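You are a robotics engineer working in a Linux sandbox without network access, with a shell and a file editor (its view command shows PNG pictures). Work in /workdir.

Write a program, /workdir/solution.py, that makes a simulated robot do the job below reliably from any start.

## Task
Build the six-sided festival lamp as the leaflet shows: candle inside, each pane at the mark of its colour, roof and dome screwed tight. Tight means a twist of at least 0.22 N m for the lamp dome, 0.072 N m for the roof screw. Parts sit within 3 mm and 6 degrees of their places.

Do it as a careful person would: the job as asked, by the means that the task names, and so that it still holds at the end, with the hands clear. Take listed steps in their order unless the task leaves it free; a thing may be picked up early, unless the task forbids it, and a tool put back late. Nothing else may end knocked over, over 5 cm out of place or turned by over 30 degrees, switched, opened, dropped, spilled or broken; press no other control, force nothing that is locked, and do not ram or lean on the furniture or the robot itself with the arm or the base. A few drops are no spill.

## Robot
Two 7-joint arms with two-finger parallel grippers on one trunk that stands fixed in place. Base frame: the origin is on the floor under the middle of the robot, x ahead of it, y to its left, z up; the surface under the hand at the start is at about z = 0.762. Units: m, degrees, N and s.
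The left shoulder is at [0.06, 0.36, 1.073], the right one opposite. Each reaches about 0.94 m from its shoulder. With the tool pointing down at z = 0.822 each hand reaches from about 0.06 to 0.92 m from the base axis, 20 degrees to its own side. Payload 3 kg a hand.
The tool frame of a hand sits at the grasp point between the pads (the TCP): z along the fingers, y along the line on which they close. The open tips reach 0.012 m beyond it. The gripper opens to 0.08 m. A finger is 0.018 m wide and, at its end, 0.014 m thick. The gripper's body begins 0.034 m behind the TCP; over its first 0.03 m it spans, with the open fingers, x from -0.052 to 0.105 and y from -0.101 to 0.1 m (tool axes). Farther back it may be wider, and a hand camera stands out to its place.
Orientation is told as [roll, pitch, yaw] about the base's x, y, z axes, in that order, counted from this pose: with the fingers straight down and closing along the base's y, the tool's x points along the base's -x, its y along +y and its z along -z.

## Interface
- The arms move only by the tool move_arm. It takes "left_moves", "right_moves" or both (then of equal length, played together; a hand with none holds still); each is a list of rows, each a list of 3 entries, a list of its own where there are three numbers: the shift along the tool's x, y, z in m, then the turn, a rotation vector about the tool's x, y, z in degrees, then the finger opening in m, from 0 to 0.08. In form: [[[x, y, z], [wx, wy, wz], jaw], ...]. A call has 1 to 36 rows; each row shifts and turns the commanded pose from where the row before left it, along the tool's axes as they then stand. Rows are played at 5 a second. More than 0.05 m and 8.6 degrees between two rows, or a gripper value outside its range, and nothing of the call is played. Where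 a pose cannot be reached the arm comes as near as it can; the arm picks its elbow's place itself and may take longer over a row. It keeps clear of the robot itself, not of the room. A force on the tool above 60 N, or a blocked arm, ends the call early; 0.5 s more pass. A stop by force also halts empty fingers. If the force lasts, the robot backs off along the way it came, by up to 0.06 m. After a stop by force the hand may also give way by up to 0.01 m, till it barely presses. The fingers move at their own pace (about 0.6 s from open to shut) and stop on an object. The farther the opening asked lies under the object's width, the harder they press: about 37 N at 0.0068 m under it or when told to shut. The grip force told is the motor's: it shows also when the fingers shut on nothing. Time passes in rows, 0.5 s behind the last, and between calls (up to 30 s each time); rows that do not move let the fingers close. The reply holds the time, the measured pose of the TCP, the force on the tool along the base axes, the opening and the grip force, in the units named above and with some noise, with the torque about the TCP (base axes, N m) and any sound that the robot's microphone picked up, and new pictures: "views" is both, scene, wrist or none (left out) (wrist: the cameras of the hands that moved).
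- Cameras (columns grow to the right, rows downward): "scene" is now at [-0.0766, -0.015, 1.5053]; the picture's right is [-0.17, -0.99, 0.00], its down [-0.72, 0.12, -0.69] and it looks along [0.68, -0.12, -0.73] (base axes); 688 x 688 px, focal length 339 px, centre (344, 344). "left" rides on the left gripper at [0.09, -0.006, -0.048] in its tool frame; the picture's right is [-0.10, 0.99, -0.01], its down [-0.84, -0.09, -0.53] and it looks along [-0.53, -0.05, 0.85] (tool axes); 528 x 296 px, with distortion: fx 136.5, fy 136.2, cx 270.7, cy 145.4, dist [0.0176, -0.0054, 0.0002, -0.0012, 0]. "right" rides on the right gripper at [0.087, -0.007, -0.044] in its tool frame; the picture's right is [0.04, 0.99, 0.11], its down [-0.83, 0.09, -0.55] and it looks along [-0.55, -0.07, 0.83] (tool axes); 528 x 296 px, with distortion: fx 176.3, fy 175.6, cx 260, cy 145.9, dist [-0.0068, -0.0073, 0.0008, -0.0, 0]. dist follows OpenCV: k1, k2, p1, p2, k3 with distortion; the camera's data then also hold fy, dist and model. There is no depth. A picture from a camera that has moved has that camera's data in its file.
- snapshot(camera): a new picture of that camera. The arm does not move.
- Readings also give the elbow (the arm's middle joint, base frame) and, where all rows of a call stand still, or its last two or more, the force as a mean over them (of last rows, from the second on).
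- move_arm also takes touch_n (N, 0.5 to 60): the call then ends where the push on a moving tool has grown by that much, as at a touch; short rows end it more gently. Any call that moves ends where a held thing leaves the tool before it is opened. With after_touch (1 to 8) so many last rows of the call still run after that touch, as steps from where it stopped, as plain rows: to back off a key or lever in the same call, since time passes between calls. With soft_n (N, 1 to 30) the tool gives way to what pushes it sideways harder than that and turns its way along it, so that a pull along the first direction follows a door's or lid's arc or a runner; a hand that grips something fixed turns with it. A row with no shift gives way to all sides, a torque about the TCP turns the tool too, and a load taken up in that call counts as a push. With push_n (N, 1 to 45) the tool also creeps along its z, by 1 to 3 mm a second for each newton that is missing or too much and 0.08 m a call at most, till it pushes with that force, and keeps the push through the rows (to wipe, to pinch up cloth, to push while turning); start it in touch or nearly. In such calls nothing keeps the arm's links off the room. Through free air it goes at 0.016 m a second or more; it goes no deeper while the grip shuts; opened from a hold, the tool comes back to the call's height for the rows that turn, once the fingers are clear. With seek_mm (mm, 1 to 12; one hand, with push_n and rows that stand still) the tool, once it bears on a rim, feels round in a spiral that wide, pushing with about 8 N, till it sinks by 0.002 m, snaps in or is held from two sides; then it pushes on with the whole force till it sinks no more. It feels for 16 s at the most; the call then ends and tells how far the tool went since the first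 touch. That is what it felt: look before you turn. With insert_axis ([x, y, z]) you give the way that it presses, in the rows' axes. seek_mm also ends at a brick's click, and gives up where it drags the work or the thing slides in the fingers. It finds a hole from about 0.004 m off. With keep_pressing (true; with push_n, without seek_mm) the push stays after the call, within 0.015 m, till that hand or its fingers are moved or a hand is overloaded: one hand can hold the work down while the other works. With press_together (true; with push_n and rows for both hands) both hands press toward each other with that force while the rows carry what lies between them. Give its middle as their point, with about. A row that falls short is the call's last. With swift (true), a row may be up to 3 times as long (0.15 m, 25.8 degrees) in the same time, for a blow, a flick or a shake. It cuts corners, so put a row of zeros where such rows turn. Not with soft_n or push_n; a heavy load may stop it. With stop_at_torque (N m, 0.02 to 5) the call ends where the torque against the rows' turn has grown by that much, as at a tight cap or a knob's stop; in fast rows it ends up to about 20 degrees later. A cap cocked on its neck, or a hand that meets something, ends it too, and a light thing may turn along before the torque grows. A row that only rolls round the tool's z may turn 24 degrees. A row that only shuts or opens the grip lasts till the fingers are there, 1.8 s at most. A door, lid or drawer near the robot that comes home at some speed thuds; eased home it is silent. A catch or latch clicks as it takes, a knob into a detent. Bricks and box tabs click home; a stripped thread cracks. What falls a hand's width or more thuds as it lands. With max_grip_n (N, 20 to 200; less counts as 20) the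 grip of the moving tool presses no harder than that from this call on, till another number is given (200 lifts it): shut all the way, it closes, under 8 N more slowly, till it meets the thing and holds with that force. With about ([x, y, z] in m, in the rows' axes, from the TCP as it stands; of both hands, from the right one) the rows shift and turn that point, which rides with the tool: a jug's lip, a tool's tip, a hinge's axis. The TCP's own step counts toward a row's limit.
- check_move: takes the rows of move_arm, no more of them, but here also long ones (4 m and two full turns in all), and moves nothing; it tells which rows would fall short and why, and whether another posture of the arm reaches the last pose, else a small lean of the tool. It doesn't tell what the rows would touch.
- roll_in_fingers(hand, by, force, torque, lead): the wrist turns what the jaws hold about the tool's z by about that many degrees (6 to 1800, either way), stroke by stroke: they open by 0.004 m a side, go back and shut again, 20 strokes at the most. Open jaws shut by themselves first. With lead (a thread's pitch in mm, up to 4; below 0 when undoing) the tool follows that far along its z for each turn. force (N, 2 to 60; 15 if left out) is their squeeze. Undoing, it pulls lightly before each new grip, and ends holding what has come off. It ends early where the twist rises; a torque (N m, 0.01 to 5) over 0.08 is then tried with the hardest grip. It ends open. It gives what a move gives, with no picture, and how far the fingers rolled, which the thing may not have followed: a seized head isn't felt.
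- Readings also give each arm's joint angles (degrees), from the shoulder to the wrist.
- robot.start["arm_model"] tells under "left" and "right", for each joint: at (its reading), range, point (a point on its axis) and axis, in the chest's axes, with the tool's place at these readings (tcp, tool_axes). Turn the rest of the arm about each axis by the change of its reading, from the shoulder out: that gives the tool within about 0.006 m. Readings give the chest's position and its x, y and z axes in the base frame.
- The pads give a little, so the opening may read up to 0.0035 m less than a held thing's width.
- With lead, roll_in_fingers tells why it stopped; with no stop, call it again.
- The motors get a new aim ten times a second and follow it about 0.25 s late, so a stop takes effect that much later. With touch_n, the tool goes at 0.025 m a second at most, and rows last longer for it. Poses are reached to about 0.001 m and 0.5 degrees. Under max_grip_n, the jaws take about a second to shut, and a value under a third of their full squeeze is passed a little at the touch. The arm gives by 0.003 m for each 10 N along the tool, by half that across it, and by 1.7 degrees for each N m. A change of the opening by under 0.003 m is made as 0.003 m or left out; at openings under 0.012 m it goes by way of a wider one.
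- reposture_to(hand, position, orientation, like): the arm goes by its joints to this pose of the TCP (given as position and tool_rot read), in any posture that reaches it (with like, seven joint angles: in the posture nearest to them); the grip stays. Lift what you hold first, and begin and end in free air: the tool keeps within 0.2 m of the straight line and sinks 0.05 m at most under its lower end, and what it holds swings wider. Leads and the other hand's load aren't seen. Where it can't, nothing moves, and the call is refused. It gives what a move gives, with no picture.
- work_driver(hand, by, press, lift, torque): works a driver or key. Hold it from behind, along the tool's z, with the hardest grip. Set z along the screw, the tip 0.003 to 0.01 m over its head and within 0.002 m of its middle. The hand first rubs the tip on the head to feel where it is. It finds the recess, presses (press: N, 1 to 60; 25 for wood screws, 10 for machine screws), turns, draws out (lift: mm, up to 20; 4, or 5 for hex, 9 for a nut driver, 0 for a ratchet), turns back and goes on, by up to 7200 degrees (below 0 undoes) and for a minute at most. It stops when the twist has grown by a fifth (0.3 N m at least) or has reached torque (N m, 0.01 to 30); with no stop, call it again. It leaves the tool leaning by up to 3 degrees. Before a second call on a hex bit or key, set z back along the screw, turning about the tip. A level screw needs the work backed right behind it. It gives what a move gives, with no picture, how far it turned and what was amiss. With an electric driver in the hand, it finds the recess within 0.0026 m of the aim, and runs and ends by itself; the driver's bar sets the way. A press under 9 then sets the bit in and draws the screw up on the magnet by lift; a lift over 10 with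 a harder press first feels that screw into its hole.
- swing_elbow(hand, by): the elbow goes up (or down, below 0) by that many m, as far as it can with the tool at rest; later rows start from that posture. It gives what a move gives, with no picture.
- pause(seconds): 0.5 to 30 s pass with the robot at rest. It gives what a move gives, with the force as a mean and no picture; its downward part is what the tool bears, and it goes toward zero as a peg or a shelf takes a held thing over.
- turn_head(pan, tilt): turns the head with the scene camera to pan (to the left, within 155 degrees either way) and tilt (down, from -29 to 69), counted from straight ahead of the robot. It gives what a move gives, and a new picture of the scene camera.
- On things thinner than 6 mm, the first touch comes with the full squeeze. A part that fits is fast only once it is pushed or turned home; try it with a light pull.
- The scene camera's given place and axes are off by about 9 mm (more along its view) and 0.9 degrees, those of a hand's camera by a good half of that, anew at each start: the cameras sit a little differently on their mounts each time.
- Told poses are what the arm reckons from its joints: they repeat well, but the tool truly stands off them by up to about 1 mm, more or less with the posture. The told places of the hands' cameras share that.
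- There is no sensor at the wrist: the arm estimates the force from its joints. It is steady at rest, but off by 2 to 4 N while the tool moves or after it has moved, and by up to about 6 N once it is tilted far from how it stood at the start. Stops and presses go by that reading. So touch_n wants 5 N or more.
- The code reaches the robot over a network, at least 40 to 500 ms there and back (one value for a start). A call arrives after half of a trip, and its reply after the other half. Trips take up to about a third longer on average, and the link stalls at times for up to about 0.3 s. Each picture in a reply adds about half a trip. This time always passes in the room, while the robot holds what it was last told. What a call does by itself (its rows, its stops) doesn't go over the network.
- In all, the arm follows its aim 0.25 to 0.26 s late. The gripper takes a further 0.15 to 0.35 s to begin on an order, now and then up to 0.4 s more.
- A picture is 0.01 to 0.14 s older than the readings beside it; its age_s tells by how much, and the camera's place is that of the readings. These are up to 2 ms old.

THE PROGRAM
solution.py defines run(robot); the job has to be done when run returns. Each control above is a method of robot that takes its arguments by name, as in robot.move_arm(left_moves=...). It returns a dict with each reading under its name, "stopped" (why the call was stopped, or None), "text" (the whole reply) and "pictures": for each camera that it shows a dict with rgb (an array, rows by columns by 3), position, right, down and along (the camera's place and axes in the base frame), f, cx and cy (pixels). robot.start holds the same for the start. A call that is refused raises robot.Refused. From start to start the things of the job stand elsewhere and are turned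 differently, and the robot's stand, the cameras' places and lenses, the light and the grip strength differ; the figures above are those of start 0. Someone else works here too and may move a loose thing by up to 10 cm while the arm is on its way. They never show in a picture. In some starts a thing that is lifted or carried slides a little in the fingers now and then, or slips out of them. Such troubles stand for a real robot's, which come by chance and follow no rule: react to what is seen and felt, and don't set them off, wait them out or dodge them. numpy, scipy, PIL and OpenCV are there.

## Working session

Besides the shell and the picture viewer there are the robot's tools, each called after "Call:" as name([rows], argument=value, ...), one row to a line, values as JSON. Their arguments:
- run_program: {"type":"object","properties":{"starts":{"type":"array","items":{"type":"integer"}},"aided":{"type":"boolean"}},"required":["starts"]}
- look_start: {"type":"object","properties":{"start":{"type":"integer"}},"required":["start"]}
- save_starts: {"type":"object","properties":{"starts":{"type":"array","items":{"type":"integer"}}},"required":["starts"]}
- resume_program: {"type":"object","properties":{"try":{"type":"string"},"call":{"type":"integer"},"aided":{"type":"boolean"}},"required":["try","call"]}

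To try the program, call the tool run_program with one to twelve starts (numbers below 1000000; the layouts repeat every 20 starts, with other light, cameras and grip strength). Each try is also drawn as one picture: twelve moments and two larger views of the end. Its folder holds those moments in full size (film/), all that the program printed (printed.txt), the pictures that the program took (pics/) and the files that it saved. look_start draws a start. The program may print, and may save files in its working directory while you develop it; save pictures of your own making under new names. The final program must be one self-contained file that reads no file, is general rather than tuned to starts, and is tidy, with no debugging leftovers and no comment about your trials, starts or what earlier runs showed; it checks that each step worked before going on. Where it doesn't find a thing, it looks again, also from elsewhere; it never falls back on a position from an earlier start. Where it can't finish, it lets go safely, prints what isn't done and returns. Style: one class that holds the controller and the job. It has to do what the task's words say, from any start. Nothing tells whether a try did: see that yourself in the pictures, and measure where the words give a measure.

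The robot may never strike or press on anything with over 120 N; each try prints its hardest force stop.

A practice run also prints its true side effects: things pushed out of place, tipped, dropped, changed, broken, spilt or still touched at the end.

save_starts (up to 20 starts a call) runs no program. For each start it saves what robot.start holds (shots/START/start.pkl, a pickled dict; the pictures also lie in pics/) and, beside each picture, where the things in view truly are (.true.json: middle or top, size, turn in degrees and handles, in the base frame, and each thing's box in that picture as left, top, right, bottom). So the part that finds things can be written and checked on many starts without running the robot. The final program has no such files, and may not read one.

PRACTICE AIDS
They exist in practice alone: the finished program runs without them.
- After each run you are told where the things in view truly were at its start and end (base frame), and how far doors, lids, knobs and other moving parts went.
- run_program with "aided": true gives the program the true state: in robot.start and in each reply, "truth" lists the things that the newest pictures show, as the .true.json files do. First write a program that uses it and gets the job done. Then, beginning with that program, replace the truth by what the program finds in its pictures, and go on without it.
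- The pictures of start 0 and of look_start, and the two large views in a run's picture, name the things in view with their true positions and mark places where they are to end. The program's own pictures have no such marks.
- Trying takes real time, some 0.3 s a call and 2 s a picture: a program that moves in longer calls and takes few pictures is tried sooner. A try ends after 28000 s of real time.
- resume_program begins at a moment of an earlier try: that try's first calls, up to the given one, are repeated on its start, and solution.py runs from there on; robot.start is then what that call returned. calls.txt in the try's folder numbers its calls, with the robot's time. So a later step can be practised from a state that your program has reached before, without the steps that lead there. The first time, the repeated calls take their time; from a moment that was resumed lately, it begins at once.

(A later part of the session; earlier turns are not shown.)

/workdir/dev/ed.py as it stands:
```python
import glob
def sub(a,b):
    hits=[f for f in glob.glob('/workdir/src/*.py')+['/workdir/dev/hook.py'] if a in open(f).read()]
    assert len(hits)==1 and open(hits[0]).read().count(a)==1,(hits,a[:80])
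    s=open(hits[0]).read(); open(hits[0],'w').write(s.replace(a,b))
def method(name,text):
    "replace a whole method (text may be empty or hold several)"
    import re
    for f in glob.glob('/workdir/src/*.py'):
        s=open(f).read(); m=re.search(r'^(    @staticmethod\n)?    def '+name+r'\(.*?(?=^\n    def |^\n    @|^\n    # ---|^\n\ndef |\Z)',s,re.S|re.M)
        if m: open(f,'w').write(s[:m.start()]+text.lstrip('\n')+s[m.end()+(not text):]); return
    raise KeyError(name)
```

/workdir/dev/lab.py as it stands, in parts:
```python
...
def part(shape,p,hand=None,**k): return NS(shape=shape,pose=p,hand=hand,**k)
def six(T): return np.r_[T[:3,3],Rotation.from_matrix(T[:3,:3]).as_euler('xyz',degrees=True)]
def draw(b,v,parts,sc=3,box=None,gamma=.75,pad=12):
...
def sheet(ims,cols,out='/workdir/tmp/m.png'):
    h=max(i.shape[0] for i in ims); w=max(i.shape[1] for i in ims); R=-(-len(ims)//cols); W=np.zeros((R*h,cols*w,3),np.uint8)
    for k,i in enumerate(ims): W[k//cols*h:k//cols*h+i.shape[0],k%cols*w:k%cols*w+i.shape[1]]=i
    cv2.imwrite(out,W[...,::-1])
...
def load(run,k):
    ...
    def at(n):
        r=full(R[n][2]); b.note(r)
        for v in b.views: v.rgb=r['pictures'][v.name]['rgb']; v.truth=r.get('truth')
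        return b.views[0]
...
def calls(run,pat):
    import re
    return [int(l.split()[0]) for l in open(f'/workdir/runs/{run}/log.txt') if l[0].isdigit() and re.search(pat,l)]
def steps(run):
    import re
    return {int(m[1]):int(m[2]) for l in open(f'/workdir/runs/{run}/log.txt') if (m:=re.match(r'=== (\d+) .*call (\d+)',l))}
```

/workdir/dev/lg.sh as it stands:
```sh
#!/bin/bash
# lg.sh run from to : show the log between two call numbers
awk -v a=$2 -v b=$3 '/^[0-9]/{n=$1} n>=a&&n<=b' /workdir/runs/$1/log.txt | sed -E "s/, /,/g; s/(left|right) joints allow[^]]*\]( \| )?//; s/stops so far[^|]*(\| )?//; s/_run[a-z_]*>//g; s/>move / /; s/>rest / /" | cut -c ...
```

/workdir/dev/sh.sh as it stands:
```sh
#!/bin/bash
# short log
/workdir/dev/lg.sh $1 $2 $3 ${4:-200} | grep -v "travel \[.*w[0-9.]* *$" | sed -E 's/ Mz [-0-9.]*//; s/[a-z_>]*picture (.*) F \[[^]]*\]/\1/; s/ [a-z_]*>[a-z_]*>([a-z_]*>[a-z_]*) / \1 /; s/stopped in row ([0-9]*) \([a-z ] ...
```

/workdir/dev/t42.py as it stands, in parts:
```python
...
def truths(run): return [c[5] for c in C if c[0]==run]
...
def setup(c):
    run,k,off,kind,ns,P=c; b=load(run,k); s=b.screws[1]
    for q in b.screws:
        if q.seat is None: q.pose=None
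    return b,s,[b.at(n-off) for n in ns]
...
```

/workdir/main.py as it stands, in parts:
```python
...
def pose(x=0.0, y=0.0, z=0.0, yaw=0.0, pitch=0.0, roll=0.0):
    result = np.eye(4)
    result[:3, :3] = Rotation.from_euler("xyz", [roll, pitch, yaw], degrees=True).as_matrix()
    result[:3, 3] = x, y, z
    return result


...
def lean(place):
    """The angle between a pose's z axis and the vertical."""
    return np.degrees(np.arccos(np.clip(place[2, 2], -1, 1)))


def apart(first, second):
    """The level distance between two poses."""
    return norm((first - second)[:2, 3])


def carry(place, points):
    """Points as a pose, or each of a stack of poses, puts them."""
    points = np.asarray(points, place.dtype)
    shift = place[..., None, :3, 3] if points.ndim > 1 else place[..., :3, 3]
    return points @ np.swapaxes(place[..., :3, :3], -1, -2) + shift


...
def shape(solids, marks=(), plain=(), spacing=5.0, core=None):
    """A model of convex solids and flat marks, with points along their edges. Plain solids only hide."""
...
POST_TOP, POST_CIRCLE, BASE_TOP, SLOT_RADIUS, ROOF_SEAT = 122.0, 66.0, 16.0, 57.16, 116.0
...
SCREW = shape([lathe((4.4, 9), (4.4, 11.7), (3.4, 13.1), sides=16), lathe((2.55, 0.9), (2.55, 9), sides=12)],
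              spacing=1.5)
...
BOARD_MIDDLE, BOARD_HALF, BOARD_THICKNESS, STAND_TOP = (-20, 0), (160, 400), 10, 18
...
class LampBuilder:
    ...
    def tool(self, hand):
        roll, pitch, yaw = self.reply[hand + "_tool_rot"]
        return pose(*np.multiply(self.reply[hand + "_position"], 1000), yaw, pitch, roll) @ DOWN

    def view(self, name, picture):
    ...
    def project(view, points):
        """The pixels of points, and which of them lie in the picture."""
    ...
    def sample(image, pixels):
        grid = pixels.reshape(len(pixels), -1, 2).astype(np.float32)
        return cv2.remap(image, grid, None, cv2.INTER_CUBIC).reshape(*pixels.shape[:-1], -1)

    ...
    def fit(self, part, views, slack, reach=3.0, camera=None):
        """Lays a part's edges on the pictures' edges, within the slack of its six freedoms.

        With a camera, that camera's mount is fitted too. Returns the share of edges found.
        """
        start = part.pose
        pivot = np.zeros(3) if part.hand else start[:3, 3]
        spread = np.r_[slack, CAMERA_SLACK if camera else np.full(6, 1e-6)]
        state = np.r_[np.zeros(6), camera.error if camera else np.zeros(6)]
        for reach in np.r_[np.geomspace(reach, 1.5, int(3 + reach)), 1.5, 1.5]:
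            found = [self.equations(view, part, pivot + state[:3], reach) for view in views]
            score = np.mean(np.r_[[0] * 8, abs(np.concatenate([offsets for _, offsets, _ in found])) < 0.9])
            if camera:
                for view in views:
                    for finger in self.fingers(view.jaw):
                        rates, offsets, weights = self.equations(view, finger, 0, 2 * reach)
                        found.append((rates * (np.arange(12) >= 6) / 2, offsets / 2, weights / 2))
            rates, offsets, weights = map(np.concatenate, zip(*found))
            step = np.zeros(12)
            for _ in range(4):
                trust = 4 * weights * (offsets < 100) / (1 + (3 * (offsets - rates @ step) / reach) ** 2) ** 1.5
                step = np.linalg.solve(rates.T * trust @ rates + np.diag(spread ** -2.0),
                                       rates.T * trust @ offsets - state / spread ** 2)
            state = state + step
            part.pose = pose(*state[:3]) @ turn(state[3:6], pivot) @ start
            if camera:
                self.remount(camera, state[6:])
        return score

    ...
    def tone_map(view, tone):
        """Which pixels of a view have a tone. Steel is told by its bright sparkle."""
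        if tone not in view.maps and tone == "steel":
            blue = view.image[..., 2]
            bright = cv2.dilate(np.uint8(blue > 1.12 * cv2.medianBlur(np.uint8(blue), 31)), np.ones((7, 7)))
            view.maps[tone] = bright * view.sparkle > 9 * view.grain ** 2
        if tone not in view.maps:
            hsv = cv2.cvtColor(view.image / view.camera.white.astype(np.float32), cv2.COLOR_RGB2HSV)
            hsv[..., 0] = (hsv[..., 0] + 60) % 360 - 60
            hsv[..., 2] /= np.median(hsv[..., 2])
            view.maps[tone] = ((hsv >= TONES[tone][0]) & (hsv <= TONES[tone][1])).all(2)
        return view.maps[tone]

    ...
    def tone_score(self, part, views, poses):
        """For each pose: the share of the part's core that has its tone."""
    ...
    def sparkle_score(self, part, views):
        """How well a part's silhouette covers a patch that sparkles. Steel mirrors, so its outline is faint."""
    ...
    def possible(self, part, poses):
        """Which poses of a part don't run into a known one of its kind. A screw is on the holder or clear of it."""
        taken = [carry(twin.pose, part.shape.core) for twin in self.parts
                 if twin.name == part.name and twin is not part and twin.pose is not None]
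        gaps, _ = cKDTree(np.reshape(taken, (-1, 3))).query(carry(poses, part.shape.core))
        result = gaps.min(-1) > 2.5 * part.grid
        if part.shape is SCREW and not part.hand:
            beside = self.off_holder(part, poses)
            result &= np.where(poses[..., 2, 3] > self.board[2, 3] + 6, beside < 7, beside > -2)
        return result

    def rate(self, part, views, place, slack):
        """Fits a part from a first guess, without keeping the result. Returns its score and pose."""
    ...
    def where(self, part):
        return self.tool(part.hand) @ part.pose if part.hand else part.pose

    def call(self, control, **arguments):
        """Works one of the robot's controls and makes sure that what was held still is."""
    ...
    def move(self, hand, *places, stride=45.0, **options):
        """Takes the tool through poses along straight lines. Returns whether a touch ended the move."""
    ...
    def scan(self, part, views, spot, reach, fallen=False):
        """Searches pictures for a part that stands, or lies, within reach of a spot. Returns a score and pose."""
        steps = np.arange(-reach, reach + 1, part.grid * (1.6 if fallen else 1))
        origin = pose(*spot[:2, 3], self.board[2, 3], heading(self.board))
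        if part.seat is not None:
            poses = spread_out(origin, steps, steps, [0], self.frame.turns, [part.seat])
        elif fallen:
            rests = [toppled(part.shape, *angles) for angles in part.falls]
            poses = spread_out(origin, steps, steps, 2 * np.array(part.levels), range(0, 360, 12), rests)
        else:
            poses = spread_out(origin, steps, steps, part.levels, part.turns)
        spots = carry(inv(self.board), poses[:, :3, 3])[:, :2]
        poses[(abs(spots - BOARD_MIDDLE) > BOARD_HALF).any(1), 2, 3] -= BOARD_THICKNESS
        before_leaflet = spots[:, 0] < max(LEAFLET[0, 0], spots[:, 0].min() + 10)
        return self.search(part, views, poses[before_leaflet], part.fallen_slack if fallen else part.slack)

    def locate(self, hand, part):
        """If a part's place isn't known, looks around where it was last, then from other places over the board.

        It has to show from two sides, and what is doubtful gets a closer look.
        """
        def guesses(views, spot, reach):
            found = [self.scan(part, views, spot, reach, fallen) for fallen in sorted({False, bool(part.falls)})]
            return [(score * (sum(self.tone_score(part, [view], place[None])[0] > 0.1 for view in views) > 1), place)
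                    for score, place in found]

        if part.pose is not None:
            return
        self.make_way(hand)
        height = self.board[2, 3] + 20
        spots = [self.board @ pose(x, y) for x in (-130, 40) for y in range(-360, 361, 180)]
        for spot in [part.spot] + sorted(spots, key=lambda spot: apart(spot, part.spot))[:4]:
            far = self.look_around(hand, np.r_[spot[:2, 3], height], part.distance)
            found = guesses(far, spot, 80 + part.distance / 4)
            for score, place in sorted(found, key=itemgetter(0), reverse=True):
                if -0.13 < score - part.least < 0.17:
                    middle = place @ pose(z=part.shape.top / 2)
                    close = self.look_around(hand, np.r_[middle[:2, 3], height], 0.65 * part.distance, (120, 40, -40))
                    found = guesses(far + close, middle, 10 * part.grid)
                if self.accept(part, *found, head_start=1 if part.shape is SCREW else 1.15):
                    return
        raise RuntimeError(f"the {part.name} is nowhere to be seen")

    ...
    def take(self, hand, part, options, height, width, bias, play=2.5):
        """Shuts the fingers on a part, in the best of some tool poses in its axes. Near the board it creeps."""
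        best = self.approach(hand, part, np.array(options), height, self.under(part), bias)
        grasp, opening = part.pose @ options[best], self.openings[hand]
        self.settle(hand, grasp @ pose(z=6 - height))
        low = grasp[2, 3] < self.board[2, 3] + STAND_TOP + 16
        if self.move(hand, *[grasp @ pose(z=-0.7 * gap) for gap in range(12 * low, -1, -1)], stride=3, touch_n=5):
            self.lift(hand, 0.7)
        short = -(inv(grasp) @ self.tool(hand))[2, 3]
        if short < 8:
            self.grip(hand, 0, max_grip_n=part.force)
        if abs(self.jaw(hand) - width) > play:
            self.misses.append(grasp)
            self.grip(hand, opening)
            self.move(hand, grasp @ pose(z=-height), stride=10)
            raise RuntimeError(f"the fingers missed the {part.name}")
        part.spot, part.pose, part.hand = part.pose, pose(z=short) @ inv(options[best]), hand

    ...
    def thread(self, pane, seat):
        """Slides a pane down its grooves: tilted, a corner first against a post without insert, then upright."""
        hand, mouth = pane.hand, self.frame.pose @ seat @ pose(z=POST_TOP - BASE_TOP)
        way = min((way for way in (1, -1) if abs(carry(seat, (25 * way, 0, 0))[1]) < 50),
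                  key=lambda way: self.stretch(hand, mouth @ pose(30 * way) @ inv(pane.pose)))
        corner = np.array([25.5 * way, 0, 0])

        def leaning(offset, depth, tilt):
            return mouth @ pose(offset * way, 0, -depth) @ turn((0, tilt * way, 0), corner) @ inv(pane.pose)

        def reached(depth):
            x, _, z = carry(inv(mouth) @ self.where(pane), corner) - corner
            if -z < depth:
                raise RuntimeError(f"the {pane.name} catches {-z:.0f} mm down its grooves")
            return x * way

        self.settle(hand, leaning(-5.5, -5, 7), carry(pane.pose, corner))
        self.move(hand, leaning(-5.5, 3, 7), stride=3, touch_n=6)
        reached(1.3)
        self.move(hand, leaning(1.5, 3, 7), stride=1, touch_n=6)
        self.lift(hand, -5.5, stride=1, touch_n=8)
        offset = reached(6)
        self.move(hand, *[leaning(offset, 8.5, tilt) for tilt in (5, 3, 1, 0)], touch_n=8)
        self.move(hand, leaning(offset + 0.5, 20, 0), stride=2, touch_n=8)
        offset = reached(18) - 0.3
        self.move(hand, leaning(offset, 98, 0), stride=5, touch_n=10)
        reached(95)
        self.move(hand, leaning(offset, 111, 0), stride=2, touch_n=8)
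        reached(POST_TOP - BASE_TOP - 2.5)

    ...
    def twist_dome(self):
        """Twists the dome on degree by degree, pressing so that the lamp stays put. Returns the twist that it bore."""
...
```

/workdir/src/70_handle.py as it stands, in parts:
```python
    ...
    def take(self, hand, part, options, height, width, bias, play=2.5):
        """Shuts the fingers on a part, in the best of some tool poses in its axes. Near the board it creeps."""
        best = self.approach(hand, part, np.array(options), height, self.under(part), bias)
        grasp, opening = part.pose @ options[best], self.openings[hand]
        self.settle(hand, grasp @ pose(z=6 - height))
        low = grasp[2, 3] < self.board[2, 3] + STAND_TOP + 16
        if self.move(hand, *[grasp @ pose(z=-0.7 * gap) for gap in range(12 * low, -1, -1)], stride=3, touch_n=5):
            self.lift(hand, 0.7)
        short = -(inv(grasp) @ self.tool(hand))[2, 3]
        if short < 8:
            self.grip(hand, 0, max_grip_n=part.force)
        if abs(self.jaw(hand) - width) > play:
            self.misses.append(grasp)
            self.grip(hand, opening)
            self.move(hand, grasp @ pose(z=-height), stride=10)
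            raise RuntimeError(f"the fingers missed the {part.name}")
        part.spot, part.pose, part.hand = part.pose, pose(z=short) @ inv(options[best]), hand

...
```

```bash
cd /workdir/dev && cat > e.py <<'E'
from ed import *
sub('''        before_leaflet = spots''','''        if part.shape is SCREW:
            poses[norm(spots, axis=1) < 80, 2, 3] += ROOF_SEAT + 10 if fallen else POST_TOP - 1
        before_leaflet = spots''')
sub("np.where(poses[..., 2, 3] > self.board[2, 3] + 6, beside < 7, beside > -2)","np.where(abs(poses[..., 2, 3] - self.board[2, 3] - STAND_TOP) < 12, beside < 7, beside > -2)")
sub('''        def guesses(views, spot, reach):
''','''        def ground(spot):
            on_roof = self.roof.seat is not None and apart(spot, self.board) < 80
            return np.r_[spot[:2, 3], self.board[2, 3] + 20 + ROOF_SEAT * on_roof]

        def guesses(views, spot, reach):
''')
sub("        height = self.board[2, 3] + 20\n","")
sub("np.r_[spot[:2, 3], height]","ground(spot)")
sub("np.r_[middle[:2, 3], height]","ground(middle)")
sub("low = grasp[2, 3] < self.board[2, 3] + STAND_TOP + 16","low = grasp[2, 3] < carry(part.pose, part.shape.corners)[:, 2].min() + 34")
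sub("Near the board it creeps.","Low down it creeps.")
E
python e.py; cd ..; dev/sh.sh 048_start66 126 182 150 | grep -v "^[0-9]* t[0-9]* [rl] \[" | cut -c1-150
```

```text
126 t256 r lift>lift [684.6,4.0,919.0] [0.4,-0.1,-9.8] F [-0.9,-0.8,-2.0] w3.8  
    search red pane HELD True [0.68,0.65] [-0.5,0.3,94.0,180.0,-0.3,-0.5] 
    search frame  True [0.87,0.77] [628.6,-153.5,749.4,0.0,0.1,-2.7] 
132 t267 r fit_pane>thread>settle [593.7,-198.5,973.6] [0.0,7.1,146.7] F [-0.9,-0.9,-1.2] w3.8  
133 t268 r fit_pane>thread>settle [593.5,-198.0,972.2] [0.0,7.2,146.7] F [-2.0,-0.9,0.0] w3.8  
134 t269 r fit_pane>thread [593.3,-198.3,965.3] [0.0,7.1,146.7] F [-2.5,0.3,0.0] w3.8  
135 t272 r fit_pane>thread [587.3,-194.7,965.5] [0.0,7.6,146.7] F [0.4,-0.2,-2.0] w3.8  r8 TOUCH
136 t274 r lift>lift [588.4,-194.9,960.4] [0.1,7.4,146.7] F [1.8,-1.9,-1.3] w3.8  
137 t275 r fit_pane>thread [597.6,-201.0,956.7] [0.0,0.0,146.9] F [-0.4,0.1,-0.6] w3.8  
138 t277 r fit_pane>thread [597.8,-201.2,953.0] [-0.1,0.0,146.8] F [0.5,-0.4,-1.6] w3.8  r5 TOUCH
139 t278 r fit_pane>lift>lift [597.7,-201.3,979.7] [-0.1,0.0,146.8] F [-0.4,-0.6,-1.2] w3.8  
!!! Trouble with pane 3: the red pane catches 12 mm down its grooves
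    search red pane HELD True [0.66,0.68] [-0.5,0.4,93.9,179.9,-0.3,-0.6] 
    search frame  True [0.9,0.79] [628.0,-153.3,749.3,0.0,0.1,-3.2] 
145 t287 r fit_pane>thread>settle [591.4,-197.2,972.5] [-0.1,7.4,146.4] F [-1.9,0.6,-1.8] w3.8  
146 t288 r fit_pane>thread>settle [592.4,-197.5,972.5] [-0.1,7.4,146.4] F [-1.6,0.3,-1.8] w3.8  
147 t289 r fit_pane>thread [592.3,-198.1,964.7] [-0.1,7.4,146.4] F [-1.7,0.3,-1.1] w3.8  
148 t291 r fit_pane>thread [586.4,-194.6,965.5] [0.1,7.4,146.4] F [1.9,-2.1,-1.0] w3.8  
149 t293 r lift>lift [586.0,-194.9,959.3] [0.1,7.4,146.4] F [1.2,-1.7,-0.2] w3.8  
150 t294 r fit_pane>thread [595.8,-199.8,956.0] [-0.1,0.0,146.0] F [-1.5,-0.2,-1.7] w3.8  
151 t296 r fit_pane>thread [596.1,-200.1,953.5] [-0.1,0.0,146.0] F [-2.4,-1.4,0.1] w3.8  r5 TOUCH
152 t298 r fit_pane>lift>lift [596.3,-199.8,978.7] [-0.2,0.0,146.0] F [0.3,0.0,-2.1] w3.8  
!!! Trouble with pane 3: the red pane catches 12 mm down its grooves
    search red pane HELD True [0.74,0.71] [-0.3,0.5,94.0,179.9,-0.2,-0.6] 
    search frame  True [0.88,0.76] [626.8,-153.3,749.1,0.0,0.1,-4.0] 
158 t306 r fit_pane>thread>settle [592.0,-198.7,972.9] [-0.1,6.9,145.3] F [0.2,-0.9,-1.3] w3.8  
159 t308 r fit_pane>thread [592.1,-198.3,964.2] [-0.2,7.3,145.8] F [-1.3,0.8,-1.9] w3.8  
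160 t310 r fit_pane>thread [586.4,-194.1,964.8] [0.1,7.0,145.4] F [-0.2,-0.4,-2.1] w3.8  
161 t312 r lift>lift [585.8,-194.1,959.9] [0.0,7.0,145.4] F [-0.5,-0.6,-2.3] w3.8  
162 t313 r fit_pane>thread [595.2,-200.0,956.1] [-0.2,0.3,145.6] F [-1.6,0.2,-1.6] w3.8  
163 t315 r fit_pane>thread [595.3,-200.0,953.3] [0.1,0.4,145.4] F [-0.7,0.1,-0.4] w3.8  r6 TOUCH
164 t316 r fit_pane>lift>lift [595.3,-200.2,979.2] [-0.2,-0.3,145.5] F [-1.6,-0.1,-0.9] w3.8  
!!! Trouble with pane 3: the red pane catches 12 mm down its grooves
    search red pane HELD True [0.66,0.7] [-0.0,0.3,93.9,180.0,0.0,-0.5] 
    search frame  True [0.89,0.79] [626.5,-153.3,749.2,0.0,0.1,-4.2] 
170 t325 r fit_pane>thread>settle [587.8,-195.9,973.4] [-0.1,6.9,145.1] F [-0.3,-0.4,-2.0] w3.8  
171 t326 r fit_pane>thread [588.3,-196.3,964.4] [-0.1,6.9,145.1] F [-0.7,-1.1,-0.5] w3.8  
172 t329 r fit_pane>thread [583.4,-192.4,964.0] [0.0,7.3,145.6] F [0.2,-2.7,-1.0] w3.8  
173 t331 r lift>lift [582.6,-192.7,958.4] [0.1,7.0,145.6] F [-2.0,-2.3,-0.3] w3.8  
174 t332 r fit_pane>thread [592.3,-197.8,957.1] [0.2,-0.3,145.2] F [-0.9,-1.8,-1.8] w3.8  
175 t334 r fit_pane>thread [592.3,-198.9,944.8] [-0.2,0.0,145.5] F [-2.7,-2.4,-0.6] w3.8  
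176 t338 r fit_pane>thread [592.5,-199.0,868.7] [-0.3,-0.1,145.4] F [-1.4,-4.5,-0.2] w3.8  
177 t340 r fit_pane>thread [592.9,-199.0,859.7] [-0.1,-0.8,145.4] F [0.4,-1.4,0.5] w3.8  r8 TOUCH
178 t341 r fit_pane>let_go>grip [592.4,-198.4,859.9] [0.3,-0.1,145.4] F [-0.6,-0.4,-0.8] w22.1  
179 t342 r lift>lift [592.4,-198.4,899.8] [0.2,-0.1,145.4] F [0.3,-0.3,-0.3] w22.1  
=== 5 pane 4 (call 181)
```

```bash
cd /workdir/dev && cat > e.py <<'E'
from ed import *
sub('''        self.move(hand, leaning(offset + 0.5, 20, 0), stride=2, touch_n=8)
''','''        for push in (0.5, 1.2, 1.9, 2.6):
            if not self.move(hand, *[leaning(offset + push, depth, 0) for depth in (9.5, 20)], stride=2, touch_n=8):
                break
''')
E
python e.py; cd ..; dev/sh.sh 048_start67 163 182 150 | grep -v "^[0-9]* t[0-9]* [rl] \[" | cut -c1-150; grep "search blue pane" runs/048_start67/log.txt | head -2;  echo; dev/sh.sh 048_start75 232 258 150 | grep -v "^[0-9]* t[0-9]* [rl] \[" | cut -c1-130; dev/sh.sh 048_start75 343 362 150 | grep -v "^[0-9]* t[0-9]* [rl] \[" | cut -c1-130
```

```text
    search blue pane  True [0.83,0.57] [660.5,104.0,810.2,0.1,-0.2,84.0] 
168 t356 l take>settle [660.6,103.3,931.9] [0.2,0.2,-96.0] F [-0.7,0.0,3.6] w22.1  
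169 t358 l take_by_top>take [660.4,103.4,917.6] [0.2,0.2,-96.0] F [0.4,-0.5,-0.7] w22.1  r7 TOUCH
170 t359 l lift>lift [660.5,103.6,918.8] [0.2,0.2,-96.0] F [0.1,-0.7,0.0] w22.1  
171 t360 l take>grip [660.4,103.6,918.7] [0.2,0.2,-96.0] F [0.2,-0.8,-0.2] w22.1  
172 t362 l take_by_top>take [660.8,103.1,938.5] [-0.3,0.2,-96.0] F [-0.4,-0.7,0.5] w22.1  
!!! Trouble with pane 5: the fingers missed the blue pane
    search blue pane  True [0.81,0.7] [660.2,104.2,810.1,0.3,0.0,83.7] 
178 t373 l take>settle [659.9,104.1,931.9] [0.2,-0.1,84.0] F [1.5,-1.3,0.7] w22.1  
179 t374 l take>settle [661.1,103.9,931.7] [0.2,-0.1,84.0] F [0.4,-1.6,0.7] w22.1  
180 t377 l take_by_top>take [661.0,104.0,903.9] [0.2,-0.1,83.5] F [0.9,-1.1,0.5] w22.1  
181 t378 l take>grip [661.0,104.1,904.0] [0.2,0.0,83.5] F [1.0,-1.0,0.7] w3.9  
182 t380 l lift>lift [660.9,104.1,979.0] [0.3,-0.1,83.5] F [-0.3,0.4,-1.8] w3.9  
    search blue pane  True [0.77] [625.5, -1.7, 810.7, -0.4, 0.2, 86.7] 
    search blue pane  True [0.73] [661.2, 103.8, 810.7, -0.3, -0.1, 84.2] 

232 t443 l fit_pane>thread [511.5,-14.8,933.3] [0.0,-0.3,35.7] F [-0.9,1.0,0.0] w4.0  
233 t445 l fit_pane>thread [510.7,-14.6,922.2] [0.2,-0.3,35.7] F [-1.2,0.1,0.6] w4.0  
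234 t449 l fit_pane>thread [511.0,-14.2,844.0] [0.2,-0.3,35.7] F [-1.5,0.4,0.4] w4.0  
235 t451 l fit_pane>thread [511.3,-15.0,835.9] [0.3,-0.3,35.7] F [-0.6,0.7,1.5] w4.0  r7 TOUCH
236 t452 l fit_pane>let_go>grip [511.3,-15.0,835.9] [0.3,-0.3,35.7] F [-0.8,0.7,1.8] w22.1  
237 t454 l lift>lift [510.9,-14.0,875.2] [0.3,-0.3,35.7] F [-1.7,1.1,1.3] w22.1  
=== 8 checking the frame (call 239)
    search frame  True [0.89,0.78] [476.1,30.8,725.2,-0.0,0.1,5.7] 
=== 9 the roof (call 246)
    search roof  True [0.97,0.84] [375.3,-301.1,724.9,0.0,-0.0,154.1] 
252 t490 r take>settle [375.1,-300.5,779.5] [0.3,-0.4,94.2] F [-1.0,0.4,1.9] w40.9  
253 t492 r take>settle [375.8,-301.1,779.8] [0.3,-0.4,94.1] F [-2.7,1.0,1.4] w40.9  
254 t496 r take_by_top>take [375.6,-301.2,750.6] [-0.2,0.2,94.1] F [0.1,-0.2,0.6] w40.9  
255 t498 r take>grip [375.4,-301.0,750.2] [-0.2,0.2,94.1] F [0.0,-0.6,1.0] w15.5  
256 t500 r lift>lift [374.6,-300.9,824.8] [-0.1,0.3,94.2] F [0.5,0.2,-2.4] w15.5  
343 t601 r bring>settle [478.7,29.3,877.6] [0.2,0.2,125.8] F [-1.3,0.3,-0.5] w15.5  
344 t602 r bring>settle [477.8,30.3,877.9] [0.2,0.2,125.8] F [-0.9,0.0,-0.9] w15.5  
345 t604 r lift>lift [477.5,30.6,873.4] [0.2,0.3,125.8] F [0.2,1.0,-1.1] w15.5  r7 TOUCH
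346 t605 r lift>lift [477.8,30.7,875.8] [0.3,0.2,125.7] F [-2.8,1.0,-1.3] w15.5  
!!! Trouble with the roof: the roof doesn't go into its place
    search roof HELD True [0.37,0.74] [0.1,-0.0,32.6,179.8,0.2,119.9] 
    search frame  True [0.67,0.18] [476.1,30.1,725.3,-0.0,0.1,5.6] 
352 t614 r bring>settle [476.8,30.7,885.3] [0.1,0.4,125.7] F [0.2,-0.5,-1.6] w15.5  
353 t615 r bring>settle [476.8,30.7,885.4] [0.1,0.4,125.7] F [0.4,-0.4,-1.5] w15.5  
354 t616 r bring>settle [475.8,31.0,884.6] [0.1,0.4,125.7] F [0.7,-0.5,-1.1] w15.5  
355 t616 r bring>settle [476.8,29.6,885.1] [0.1,0.4,125.7] F [-0.3,0.1,-1.6] w15.5  
356 t620 r lift>lift [476.4,30.0,873.2] [0.1,0.4,125.7] F [-2.3,-0.1,-0.8] w15.5  r11 TOUCH
357 t621 r fit_roof>let_go>grip [476.4,29.9,873.3] [0.1,0.4,125.7] F [-2.1,-0.4,0.1] w40.3  
358 t622 r lift>lift [476.2,30.2,915.9] [0.1,0.4,125.7] F [-2.2,0.1,0.2] w40.3  
=== 10 starting screw 1 (call 360)
```

```bash
cd /workdir; sed -i 's/stride=3, touch_n=5):/stride=3, touch_n=6):/' src/70_handle.py; dev/sh.sh 048_start75 257 268 150 | cut -c1-130;  dev/sh.sh 048_start75 360 575 150 | grep -E "search (screw|dome)|!!!" | cut -c1-130; echo; dev/lg.sh 048_start61 385 505 200 | awk '{ if ($4 ~ /twist_dome$/) printf "%s ", $10; else print }' | cut -c1-420
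```

```text
259 t505 r [468.8,108.7,912.4] [0.0,0.2,85.7] w15.5 PIC 
261 t509 r [476.5,31.2,896.9] [0.1,-0.3,125.2] w15.2 PIC 
    search roof HELD True [0.48,0.37] [-0.0,0.1,25.5,-180.0,0.2,120.0] 
    search frame  True [0.69,0.59] [476.2,30.8,725.2,-0.0,0.1,5.7] 
262 t511 r bring>settle [475.8,30.3,877.9] [-0.2,0.1,125.7] F [-0.2,-0.3,-0.6] w15.2  
263 t512 r bring>settle [477.2,31.5,877.7] [-0.2,0.0,125.7] F [-0.6,-1.1,-0.1] w15.2  
264 t513 r bring>settle [475.8,30.4,877.6] [-0.2,0.0,125.7] F [0.0,-0.4,-0.4] w15.2  
265 t514 r bring>settle [477.0,31.3,877.9] [-0.2,0.0,125.7] F [-1.1,0.2,-0.6] w15.2  
266 t516 r lift>lift [477.3,31.3,873.6] [-0.1,0.0,125.7] F [0.7,-2.0,0.1] w15.5  r6 TOUCH
267 t517 r lift>lift [477.1,31.1,876.0] [-0.2,0.0,125.7] F [1.3,-1.4,-1.3] w15.5  
268 t518 r bring>settle [477.1,31.1,876.0] [-0.2,0.0,125.7] F [1.3,-1.4,-1.3] w15.5  
    search screw  True [0.75,0.63] [348.3,-143.3,733.9,-0.0,0.0,-138.3] 
    search screw  True [0.68,0.55] [330.1,-95.7,733.5,-0.0,-0.0,29.7] 
    search screw  True [0.79,0.74] [348.2,-142.0,734.2,-0.0,0.0,-138.3] 
    search screw HELD True [0.54,0.49] [-0.1,-0.0,22.2,179.8,-0.2,45.1] 
    search screw  False [0.32,0.36] [330.1,-95.7,733.5,-0.0,-0.0,29.7] 
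!!! Trouble with starting screw 2: the screw isn't where it was seen
    search screw  True [0.53,0.55] [331.4,-95.0,727.2,74.0,-0.0,-160.5] 
    search screw  True [0.49,0.42] [331.8,-94.5,727.2,74.0,-0.0,-159.2] 
    search screw  True [0.56,0.66] [366.2,-297.9,727.2,74.0,-0.0,73.0] 
    search screw  True [0.77,0.69] [366.7,-298.8,727.1,74.0,0.0,77.4] 
    search screw HELD True [0.49,0.48] [-18.1,-0.3,9.9,-106.0,0.0,-89.6] 
    search screwdriver  True [1.03,0.89] [574.1,-295.2,730.9,0.7,-0.5,5.2] 
    search screwdriver HELD True [0.85,0.85] [1.9,-0.1,197.7,179.5,0.0,-90.4] 
    search screwdriver HELD True [0.86,0.86] [2.3,-0.0,197.6,179.4,0.0,-90.2] 
    search screwdriver HELD True [0.86,0.86] [2.2,0.1,197.7,179.4,0.0,-90.3] 
    search dome  True [0.42,0.39] [575.9,-162.1,725.4,0.0,0.0,8.6] 
!!! Trouble with the dome: the dome isn't where it was seen
    search dome  True [0.61] [548.4,-75.8,724.7,-0.0,0.0,1.4] 
    search dome  True [0.76,0.67] [548.2,-75.4,725.1,-0.0,0.0,-0.3] 
    search dome HELD True [0.61,0.59] [1.5,-0.6,54.7,179.2,0.9,-60.2] 
!!! The lamp is built.
!!! sim 1272s real 1659s

385 t804 r fit_dome>lower>bring>settle [653.7,-52.0,956.8] [-0.3,-0.5,59.7] F [-1.2,1.7,-1.7] Mz 0.08 w25.8  
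386 t804 r fit_dome>lower>bring>settle [653.6,-50.8,957.8] [-0.3,-0.5,59.6] F [-1.1,1.6,-1.9] Mz 0.01 w25.8  
387 t805 r fit_dome>lower>bring>settle [653.3,-51.0,956.8] [-0.2,-0.5,59.6] F [-1.0,1.7,-1.5] Mz 0.03 w25.8  
388 t810 r fit_dome>lower>lift>lift [653.7,-51.3,931.5] [-0.1,-0.5,59.6] F [-1.6,1.3,-0.2] Mz 0.06 w25.8  stopped in row 21 (right hand): TOUCH
=== 16 tightening the dome (call 388)
389 t865 r tighten_dome [653.2,-51.4,929.4] [-0.1,0.6,-128.4] F [-0.1,1.0,-0.9] Mz -0.06 w25.6  fingers rolled: 345.0 | strokes: 8 | stopped: the arm has no room for the strokes
-0.1 391 t869 r tighten_dome><genexpr>>twist_dome>grip [653.2,-51.3,929.4] [-0.1,0.7,-128.4] F [-0.2,1.3,-0.9] Mz -0.1 w25.6  
-0.06 -0.06 -0.08 -0.06 -0.07 -0.08 -0.07 -0.07 -0.07 -0.06 -0.07 -0.07 -0.08 -0.07 -0.07 -0.08 -0.07 -0.08 -0.06 -0.06 -0.06 -0.08 -0.07 -0.06 -0.07 -0.08 -0.07 -0.06 -0.07 -0.08 -0.08 423 t898 r tighten_dome><genexpr>>twist_dome>grip [653.5,-51.4,929.2] [0.2,1.2,-128.3] F [-0.1,1.3,-0.9] Mz -0.09 w44.6  
-0.09 425 t902 r tighten_dome><genexpr>>twist_dome>grip [653.4,-51.4,929.2] [0.2,1.3,-128.2] F [0.1,1.5,-0.7] Mz -0.08 w25.6  
-0.07 -0.06 -0.07 -0.06 -0.06 -0.07 -0.07 -0.05 -0.07 -0.07 -0.05 -0.05 -0.07 -0.05 -0.05 -0.05 -0.06 -0.06 -0.06 -0.06 -0.04 -0.05 -0.06 -0.06 -0.08 -0.05 -0.06 -0.05 -0.06 -0.07 -0.07 457 t929 r tighten_dome><genexpr>>twist_dome>grip [653.5,-51.4,929.2] [0.2,1.3,-128.2] F [0.0,1.4,-0.7] Mz -0.09 w44.5  
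-0.08 459 t932 r tighten_dome><genexpr>>twist_dome>grip [653.5,-51.4,929.2] [0.2,1.3,-128.2] F [0.1,1.3,-0.5] Mz -0.08 w25.5  
-0.07 -0.05 -0.08 -0.05 -0.06 -0.07 -0.06 -0.06 -0.08 -0.05 -0.07 -0.06 -0.07 -0.07 -0.07 -0.06 -0.07 -0.06 -0.08 -0.08 -0.06 -0.06 -0.05 -0.06 -0.06 -0.06 -0.07 -0.07 -0.06 -0.07 -0.07 491 t960 r tighten_dome><genexpr>>twist_dome>grip [653.5,-51.4,929.2] [0.2,1.3,-128.2] F [0.1,1.3,-0.6] Mz -0.09 w45.4  
492 t961 r tighten_dome>lift>lift [653.5,-50.5,929.3] [0.2,1.3,-128.2] F [0.3,1.2,-0.4] Mz -0.05 w45.4  right hand out of reach,approached as far as the arm can: row 1 (row 1: joint 7 at its end (1 is
!!! Trouble with tightening the dome: the dome isn't tight yet
493 t967 r tighten_dome>travel [653.3,-50.0,967.7] [0.1,0.0,45.2] F [0.1,0.6,-0.2] Mz 0.0 w45.4  
494 t970 r tighten_dome>lift>lift [653.5,-50.1,927.4] [0.1,0.0,45.1] F [1.0,-0.5,-1.1] Mz 0.23 w45.4  
495 t1033 r tighten_dome [653.8,-50.7,926.4] [0.2,-0.5,98.0] F [0.8,-0.5,1.3] Mz 0.09 w40.9  fingers rolled: 719.0 | strokes: 7 | stopped: the twist at the wrist rose to the torque asked for
0.08 497 t1037 r tighten_dome><genexpr>>twist_dome>grip [653.8,-50.7,926.4] [0.2,-0.5,97.9] F [0.8,-0.3,1.4] Mz 0.08 w25.8  
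0.04 0.27 0.23 0.21 0.23 0.21 0.17 0.68 
```

```bash
cd /workdir; grep -h "tighten_dome \[" runs/04[38]*/log.txt | sed 's/.*strokes: [0-9]*//' | sort | uniq -c; grep -h "start_screw \[" runs/04[38]*/log.txt | sed 's/.*strokes: [0-9]*//' | sort | uniq -c;  grep -E "search screw " runs/048_start68/log.txt | cut -c1-120; cd dev; python - <<'E'
from lab import *
run='048_start68'; b=load(run,10); N=[n for n in calls(run,'PIC') if n>steps(run)[10]]; print(N); ims=[]
for n in N[:12]:
    v=b.at(n); u=b.project(v,carry(b.holder.pose,(0,0,10.)))[0].astype(int); ims.append(draw(b,v,[],270,np.r_[np.maximum(u-55,0),u+55]))
sheet(ims,4)
E
```

```text
     19 
      1  | stopped: the arm has no room for the strokes
     20  | stopped: the twist at the wrist rose to the torque asked for
     42 
    search screw holder  True [0.7] [378.9, -254.3, 801.2, -0.0, -0.0, -3.6] 
    search screw  False [0.17, 0.0] None 
    search screw  False [0.17, 0.0] None 
    search screw  False [0.36, 0.28] None 
    search screw  False [0.36, 0.28] None 
    search screw  True [0.64, 0.47] [360.9, -230.3, 802.3, 0.0, 0.0, 91.5] 
    search screw  False [0.31, 0.0] None 
    search screw  False [0.31, 0.0] None 
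    search screw  False [0.08, 0.18] None 
    search screw  False [0.08, 0.18] None 
    search screw  True [0.49, 0.29] [361.4, -229.4, 808.9, 0.0, 0.0, 139.5] 
[263, 265, 267, 269, 271, 273, 275, 277, 279, 281, 283, 285, 287, 289, 291, 293, 295, 297, 299, 301, 303, 305, 307, 309, 311, 313, 315, 317, 319, 321]
```

View /workdir/tmp/m.png

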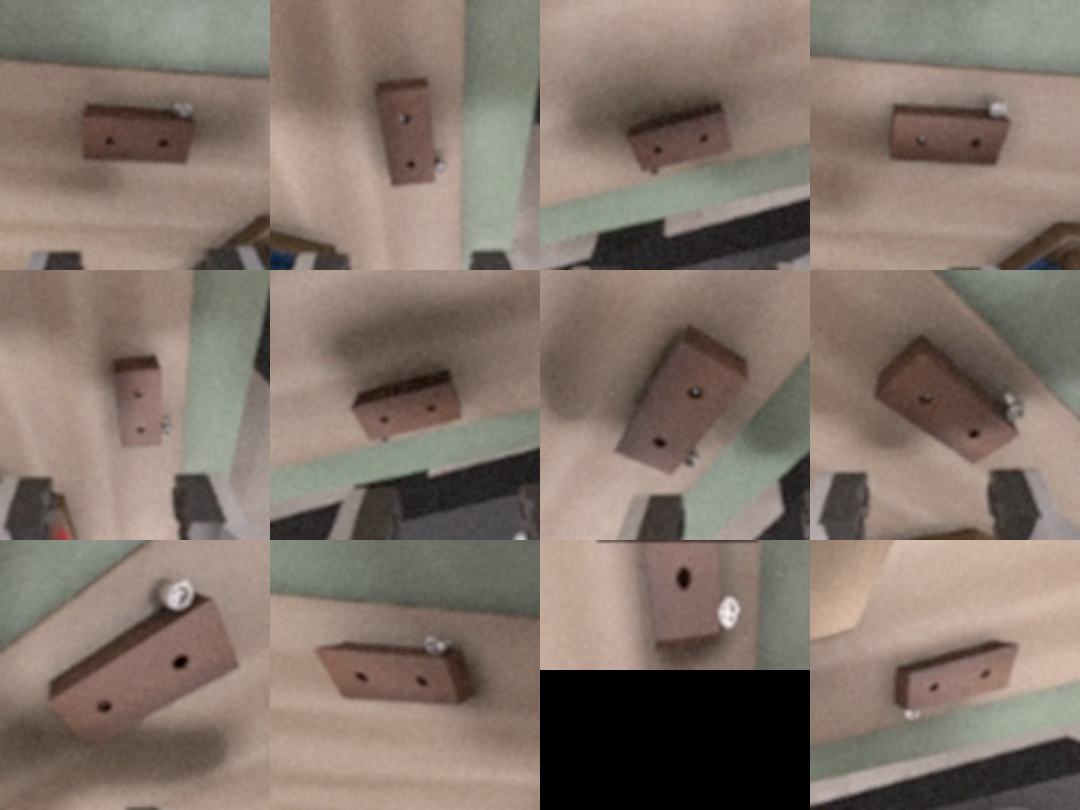

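```bash
cd /workdir/dev; cat > e.py <<'E'
from ed import *
sub('''        taken = [carry(twin.pose, part.shape.core) for twin in self.parts''','''        taken = [carry(twin.pose, part.shape.core)[:, :2] for twin in self.parts''')
sub('''cKDTree(np.reshape(taken, (-1, 3))).query(carry(poses, part.shape.core))''','''cKDTree(np.reshape(taken, (-1, 2))).query(carry(poses, part.shape.core)[..., :2])''')
sub('''        for _ in range(4):
            if self.call("roll_in_fingers", hand=hand, by=1080, force=20, lead=1.25, torque=0.15):
                break
        tight = any(self.twist_dome() > 0.36 for _ in range(3))
''','''        stops = (self.call("roll_in_fingers", hand=hand, by=1080, force=20, lead=1.25, torque=0.15) for _ in range(4))
        tight = "twist" in next(filter(None, stops), "") and any(self.twist_dome() > 0.36 for _ in range(3))
''')
E
python e.py; python - <<'E'
from lab import *
run='048_start68'; b=load(run,10); s=b.screws[0]; P=pose(360.9,-230.3,802.3)
for ns in ((263,265,267),(269,271,273),(275,277,279)):
    V=[b.at(n) for n in ns]; sc,p=b.rate(s,V,P,s.slack); s.pose=p
    print(sc,six(p),[(round(v.grain,2),round(b.tone_score(s,[v],p[None])[0],2),round(b.sparkle_score(s,[v]),2),round(float(np.median(b.sample(v.sparkle,b.project(v,carry(p,SCREW.core))[0]))/v.grain**2),1),round(float(np.median(v.sparkle)/v.grain**2),2)) for v in V]); s.pose=None
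for r in sorted(glob.glob('/workdir/runs/048*')):
    run=r.split('/')[-1]; b=load(run,10); v=b.at([n for n in calls(run,'PIC') if n>steps(run)[10]][0]); print(run,round(float(v.grain),2),np.percentile(v.sparkle,[20,50,80,90,95])/v.grain**2)
E
```

```text
0.3514857917880181 [ 362.95 -229.61  802.24    0.      0.     -0.  ] [(np.float32(1.28), np.float64(0.69), np.float64(0.62), 18.9, 0.93), (np.float32(1.52), np.float64(0.0), np.float64(0.57), 15.1, 0.67), (np.float32(1.37), np.float64(0.0), np.float64(0.42), 32.6, 0.81)]
0.3343395261246192 [ 360.65 -231.15  802.1    -0.      0.      0.  ] [(np.float32(1.28), np.float64(0.85), np.float64(0.7), 92.4, 0.91), (np.float32(1.45), np.float64(0.0), np.float64(0.61), 23.0, 0.72), (np.float32(1.35), np.float64(0.0), np.float64(0.39), 31.8, 0.82)]
0.4841272509856782 [ 361.4  -229.93  801.91    0.     -0.      0.  ] [(np.float32(1.4), np.float64(0.83), np.float64(0.61), 85.0, 0.73), (np.float32(1.33), np.float64(0.77), np.float64(0.7), 27.6, 0.82), (np.float32(1.37), np.float64(0.85), np.float64(0.64), 164.5, 0.78)]
048_start61 0.96 [0.44 0.94 2.03 3.38 6.25]
048_start62 1.2 [0.46 0.97 2.21 3.95 7.77]
048_start63 0.68 [ 0.35  0.84  2.79  9.05 30.41]
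048_start66 1.04 [0.47 1.   2.27 4.18 9.81]
048_start67 0.67 [ 0.37  0.86  2.56  8.19 29.4 ]
048_start68 1.28 [0.44 0.93 2.05 3.45 6.41]
048_start69 1.06 [ 0.38  0.83  2.08  4.27 10.71]
048_start74 0.8 [0.44 0.95 2.23 4.15 9.55]
048_start75 0.58 [ 0.29  0.74  3.19  9.77 28.98]
048_start77 0.55 [ 0.27  0.67  2.51  7.95 24.68]
048_start78 0.59 [ 0.29  0.7   2.5   9.06 31.51]
048_start79 0.99 [ 0.39  0.87  2.31  5.05 12.8 ]
```

```bash
cd /workdir/dev; grep -c "stops = (self.call" ../src/80_job.py; cat > t48.py <<'E'
from t42 import *
A,_=pickle.load(open('/workdir/tmp/pool.pkl','rb'))
A+=[('048_start68',10,0,'far',ns,pose(360.9,-230.3,802.3)) for ns in ((263,265,267),(269,271,273))]
K=lambda n:np.ones((n,n))
def top(n,f,g): return lambda v,bl:cv2.morphologyEx(bl,cv2.MORPH_TOPHAT,K(n))>f*bl+g*v.grain
def med(n,f): return lambda v,bl:bl>f*cv2.medianBlur(np.uint8(bl),n)
W={'med31':med(31,1.12),'med15':med(15,1.12),'med9':med(9,1.12),'med9b':med(9,1.08),'top9 .2':top(9,.2,0),'top9 .1 6':top(9,.1,6),'top9 .05 8':top(9,.05,8),'top9 0 14':top(9,0,14),'top15 .1 8':top(15,.1,8),'top15 .15 6':top(15,.15,6)}
def one(c):
    b,s,V=setup(c); out=[]; H=[b.holder.pose@pose(0,y,9) for y in (14,-14)]; H=[h for h in H if all(apart(h,t)>8 for t in truths(c[0]))]
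    for f in W.values():
        M_={id(v):v.sparkle*cv2.dilate(np.uint8(f(v,np.ascontiguousarray(v.image[...,2]))),K(7))>9*v.grain**2 for v in V}
        b.tone_map=lambda v,t:M_[id(v)]
        out.append((b.tone_score(s,V,c[5][None])[0],max([b.tone_score(s,V,h[None])[0] for h in H],default=np.nan) if lean(c[5])<20 else np.nan))
    return out
R=np.array(Pool(2).map(one,A,1))
for j,n in enumerate(W): print(f'{n:12}',np.percentile(R[:-2,j,0],[1,3,15,50]),R[-2:,j,0],np.nanpercentile(R[:,j,1],[30,50,75,90]))
E
python t48.py
```

```text
1
med31        [0.46 0.62 0.86 0.92] [0.3  0.32] [0.01 0.11 0.23 0.27]
med15        [0.31 0.63 0.88 0.92] [0.79 0.32] [0.12 0.2  0.43 0.46]
med9         [0.36 0.63 0.89 0.92] [0.79 0.55] [0.29 0.31 0.49 0.57]
med9b        [0.5  0.79 0.91 0.92] [0.79 0.74] [0.54 0.63 0.74 0.8 ]
top9 .2      [0.31 0.62 0.86 0.92] [0.45 0.32] [0.34 0.46 0.54 0.59]
top9 .1 6    [0.46 0.65 0.89 0.92] [0.42 0.32] [0.26 0.34 0.4  0.47]
top9 .05 8   [0.47 0.65 0.89 0.92] [0.42 0.32] [0.27 0.37 0.46 0.6 ]
top9 0 14    [0.63 0.67 0.89 0.92] [0.3  0.32] [0.17 0.31 0.4  0.45]
top15 .1 8   [0.47 0.63 0.89 0.92] [0.42 0.55] [0.46 0.49 0.63 0.67]
top15 .15 6  [0.47 0.62 0.86 0.92] [0.42 0.55] [0.43 0.51 0.6  0.65]
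```

```bash
cd /workdir/dev; python - <<'E'
s=open('t48.py').read().split('\n')
i=[k for k,l in enumerate(s) if l.startswith('W=')][0]
s[i]='''def bal(n,f):
    def g(v,bl):
        r=bl/(1+np.float32(cv2.medianBlur(np.uint8(bl),n))); return cv2.dilate(r,K(7))-1>f*(1-cv2.erode(r,K(7)))
    return g
W={f'bal {n} {f}':bal(n,f) for n in (9,15,31) for f in (.2,.3,.45)}'''
open('t50.py','w').write('\n'.join(s).replace("cv2.dilate(np.uint8(f(v,np.ascontiguousarray(v.image[...,2]))),K(7))","f(v,np.ascontiguousarray(v.image[...,2]))"))
E
python t50.py
```

```text
bal 9 0.2    [0.51 0.79 0.91 0.92] [0.79 0.77] [0.   0.   0.17 0.29]
bal 9 0.3    [0.51 0.79 0.89 0.92] [0.79 0.74] [0.   0.   0.   0.15]
bal 9 0.45   [0.48 0.63 0.88 0.92] [0.79 0.55] [0.  0.  0.  0.1]
bal 15 0.2   [0.51 0.76 0.89 0.92] [0.79 0.77] [0.   0.   0.06 0.17]
bal 15 0.3   [0.44 0.71 0.88 0.92] [0.79 0.65] [0.   0.   0.   0.15]
bal 15 0.45  [0.35 0.5  0.86 0.92] [0.36 0.32] [0.  0.  0.  0.1]
bal 31 0.2   [0.56 0.65 0.86 0.92] [0.3  0.35] [0.   0.   0.03 0.2 ]
bal 31 0.3   [0.42 0.62 0.83 0.92] [0.3  0.32] [0.   0.   0.   0.17]
bal 31 0.45  [0.34 0.45 0.71 0.92] [0.3  0.32] [0.   0.   0.   0.07]
```

```bash
cd /workdir/dev; cat > e.py <<'E'
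from ed import *
sub('''Steel is told by its bright sparkle."""''','''Steel is told by a sparkle that, unlike a hole, isn't only dark."""''')
sub('''            blue = view.image[..., 2]
            bright = cv2.dilate(np.uint8(blue > 1.12 * cv2.medianBlur(np.uint8(blue), 31)), np.ones((7, 7)))
''','''            specks = view.image[..., 2] - cv2.medianBlur(np.uint8(view.image[..., 2]), 11)
            bright = 4 * cv2.dilate(specks, np.ones((7, 7))) > cv2.dilate(-specks, np.ones((7, 7)))
''')
E
python e.py; time python t42.py 6; python - <<'E'
from lab import *
run='048_start78'; b=load(run,11); s=b.screws[1]; s.hand='right'; s.pose=pose(-18.1,0,11.2,-90,0,-106); P=s.pose
N=[n for n in calls(run,'PIC') if 338<n<346]; V=[b.at(n) for n in N]; ims=[]
for v in V:
    u=b.project(v,carry(v.tool@s.pose,(0,0,7.)))[0].astype(int); box=np.r_[u-22,u+22]; ims+=[draw(b,v,[],250,box),draw(b,v,[s],250,box)]
for z in range(-4,3): sc,p=b.rate(s,V,pose(z=z)@P,(.1,.4,1.5,.4,1,1.5)); print(z,round(sc,2),six(p))
sheet(ims,4)
E
```

```text
('free', 'close') 76/52 69/53 75/44 70/45 70/55 24X/22x 67/49x 70/49 69/49 68/49 58/51 59/50 56y/49 72/49 73/50
('free', 'far') 72/57 55/47 57/50 68/58 67/59 67/57 69/49 70/51 60/51 61/53 66/52 75/55 61/51 52/49 52/49 49/47 49/49 53y/47 53y/48 74/58 63/49 64/53 61/53 61/54
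('held', 'far') 69/52 76/56 74/55 82/58 77/56 74/54 70/49 70/57 76/52 77/60 73/58 72/55
('lying', 'close') 67/53 65/51 58y/47 59/53 70/52 74/51 59/45 63/44 57/55 62/55
('lying', 'closest') 68/50 62/52 58y/42 63/52 64/50 72/47 57/40 59/42
('lying', 'far') 67/56 68/62 61/53 60/54 68/57 67/55 58/53 57/46 53y/50 54y/54
('lying', 'hover') 68/57 61y/53 62y/55 62/59 68y/51 62/44 58/52 62y/61 72/61 66/62 64/55 64y/56 56/47 59/50 62/49 62/46 62y/47 51y/46
time 3.084598745267416
-4 0.12 [ -18.09    0.29    7.12 -106.07   -0.01  -90.26]
-3 0.38 [ -18.1    -0.12    8.86 -105.97    0.01  -89.82]
-2 0.35 [ -18.09   -0.33    9.75 -106.04    0.02  -89.63]
-1 0.42 [ -18.08    0.06   10.94 -106.11   -0.01  -90.04]
0 0.41 [ -18.1     0.07   10.96 -106.03   -0.01  -90.06]
1 0.41 [ -18.12    0.06   10.96 -105.94   -0.01  -90.05]
2 0.23 [ -18.13   -0.01   12.88 -105.85    0.    -90.06]
real	2m39.380s
user	5m9.114s
sys	0m3.016s
```

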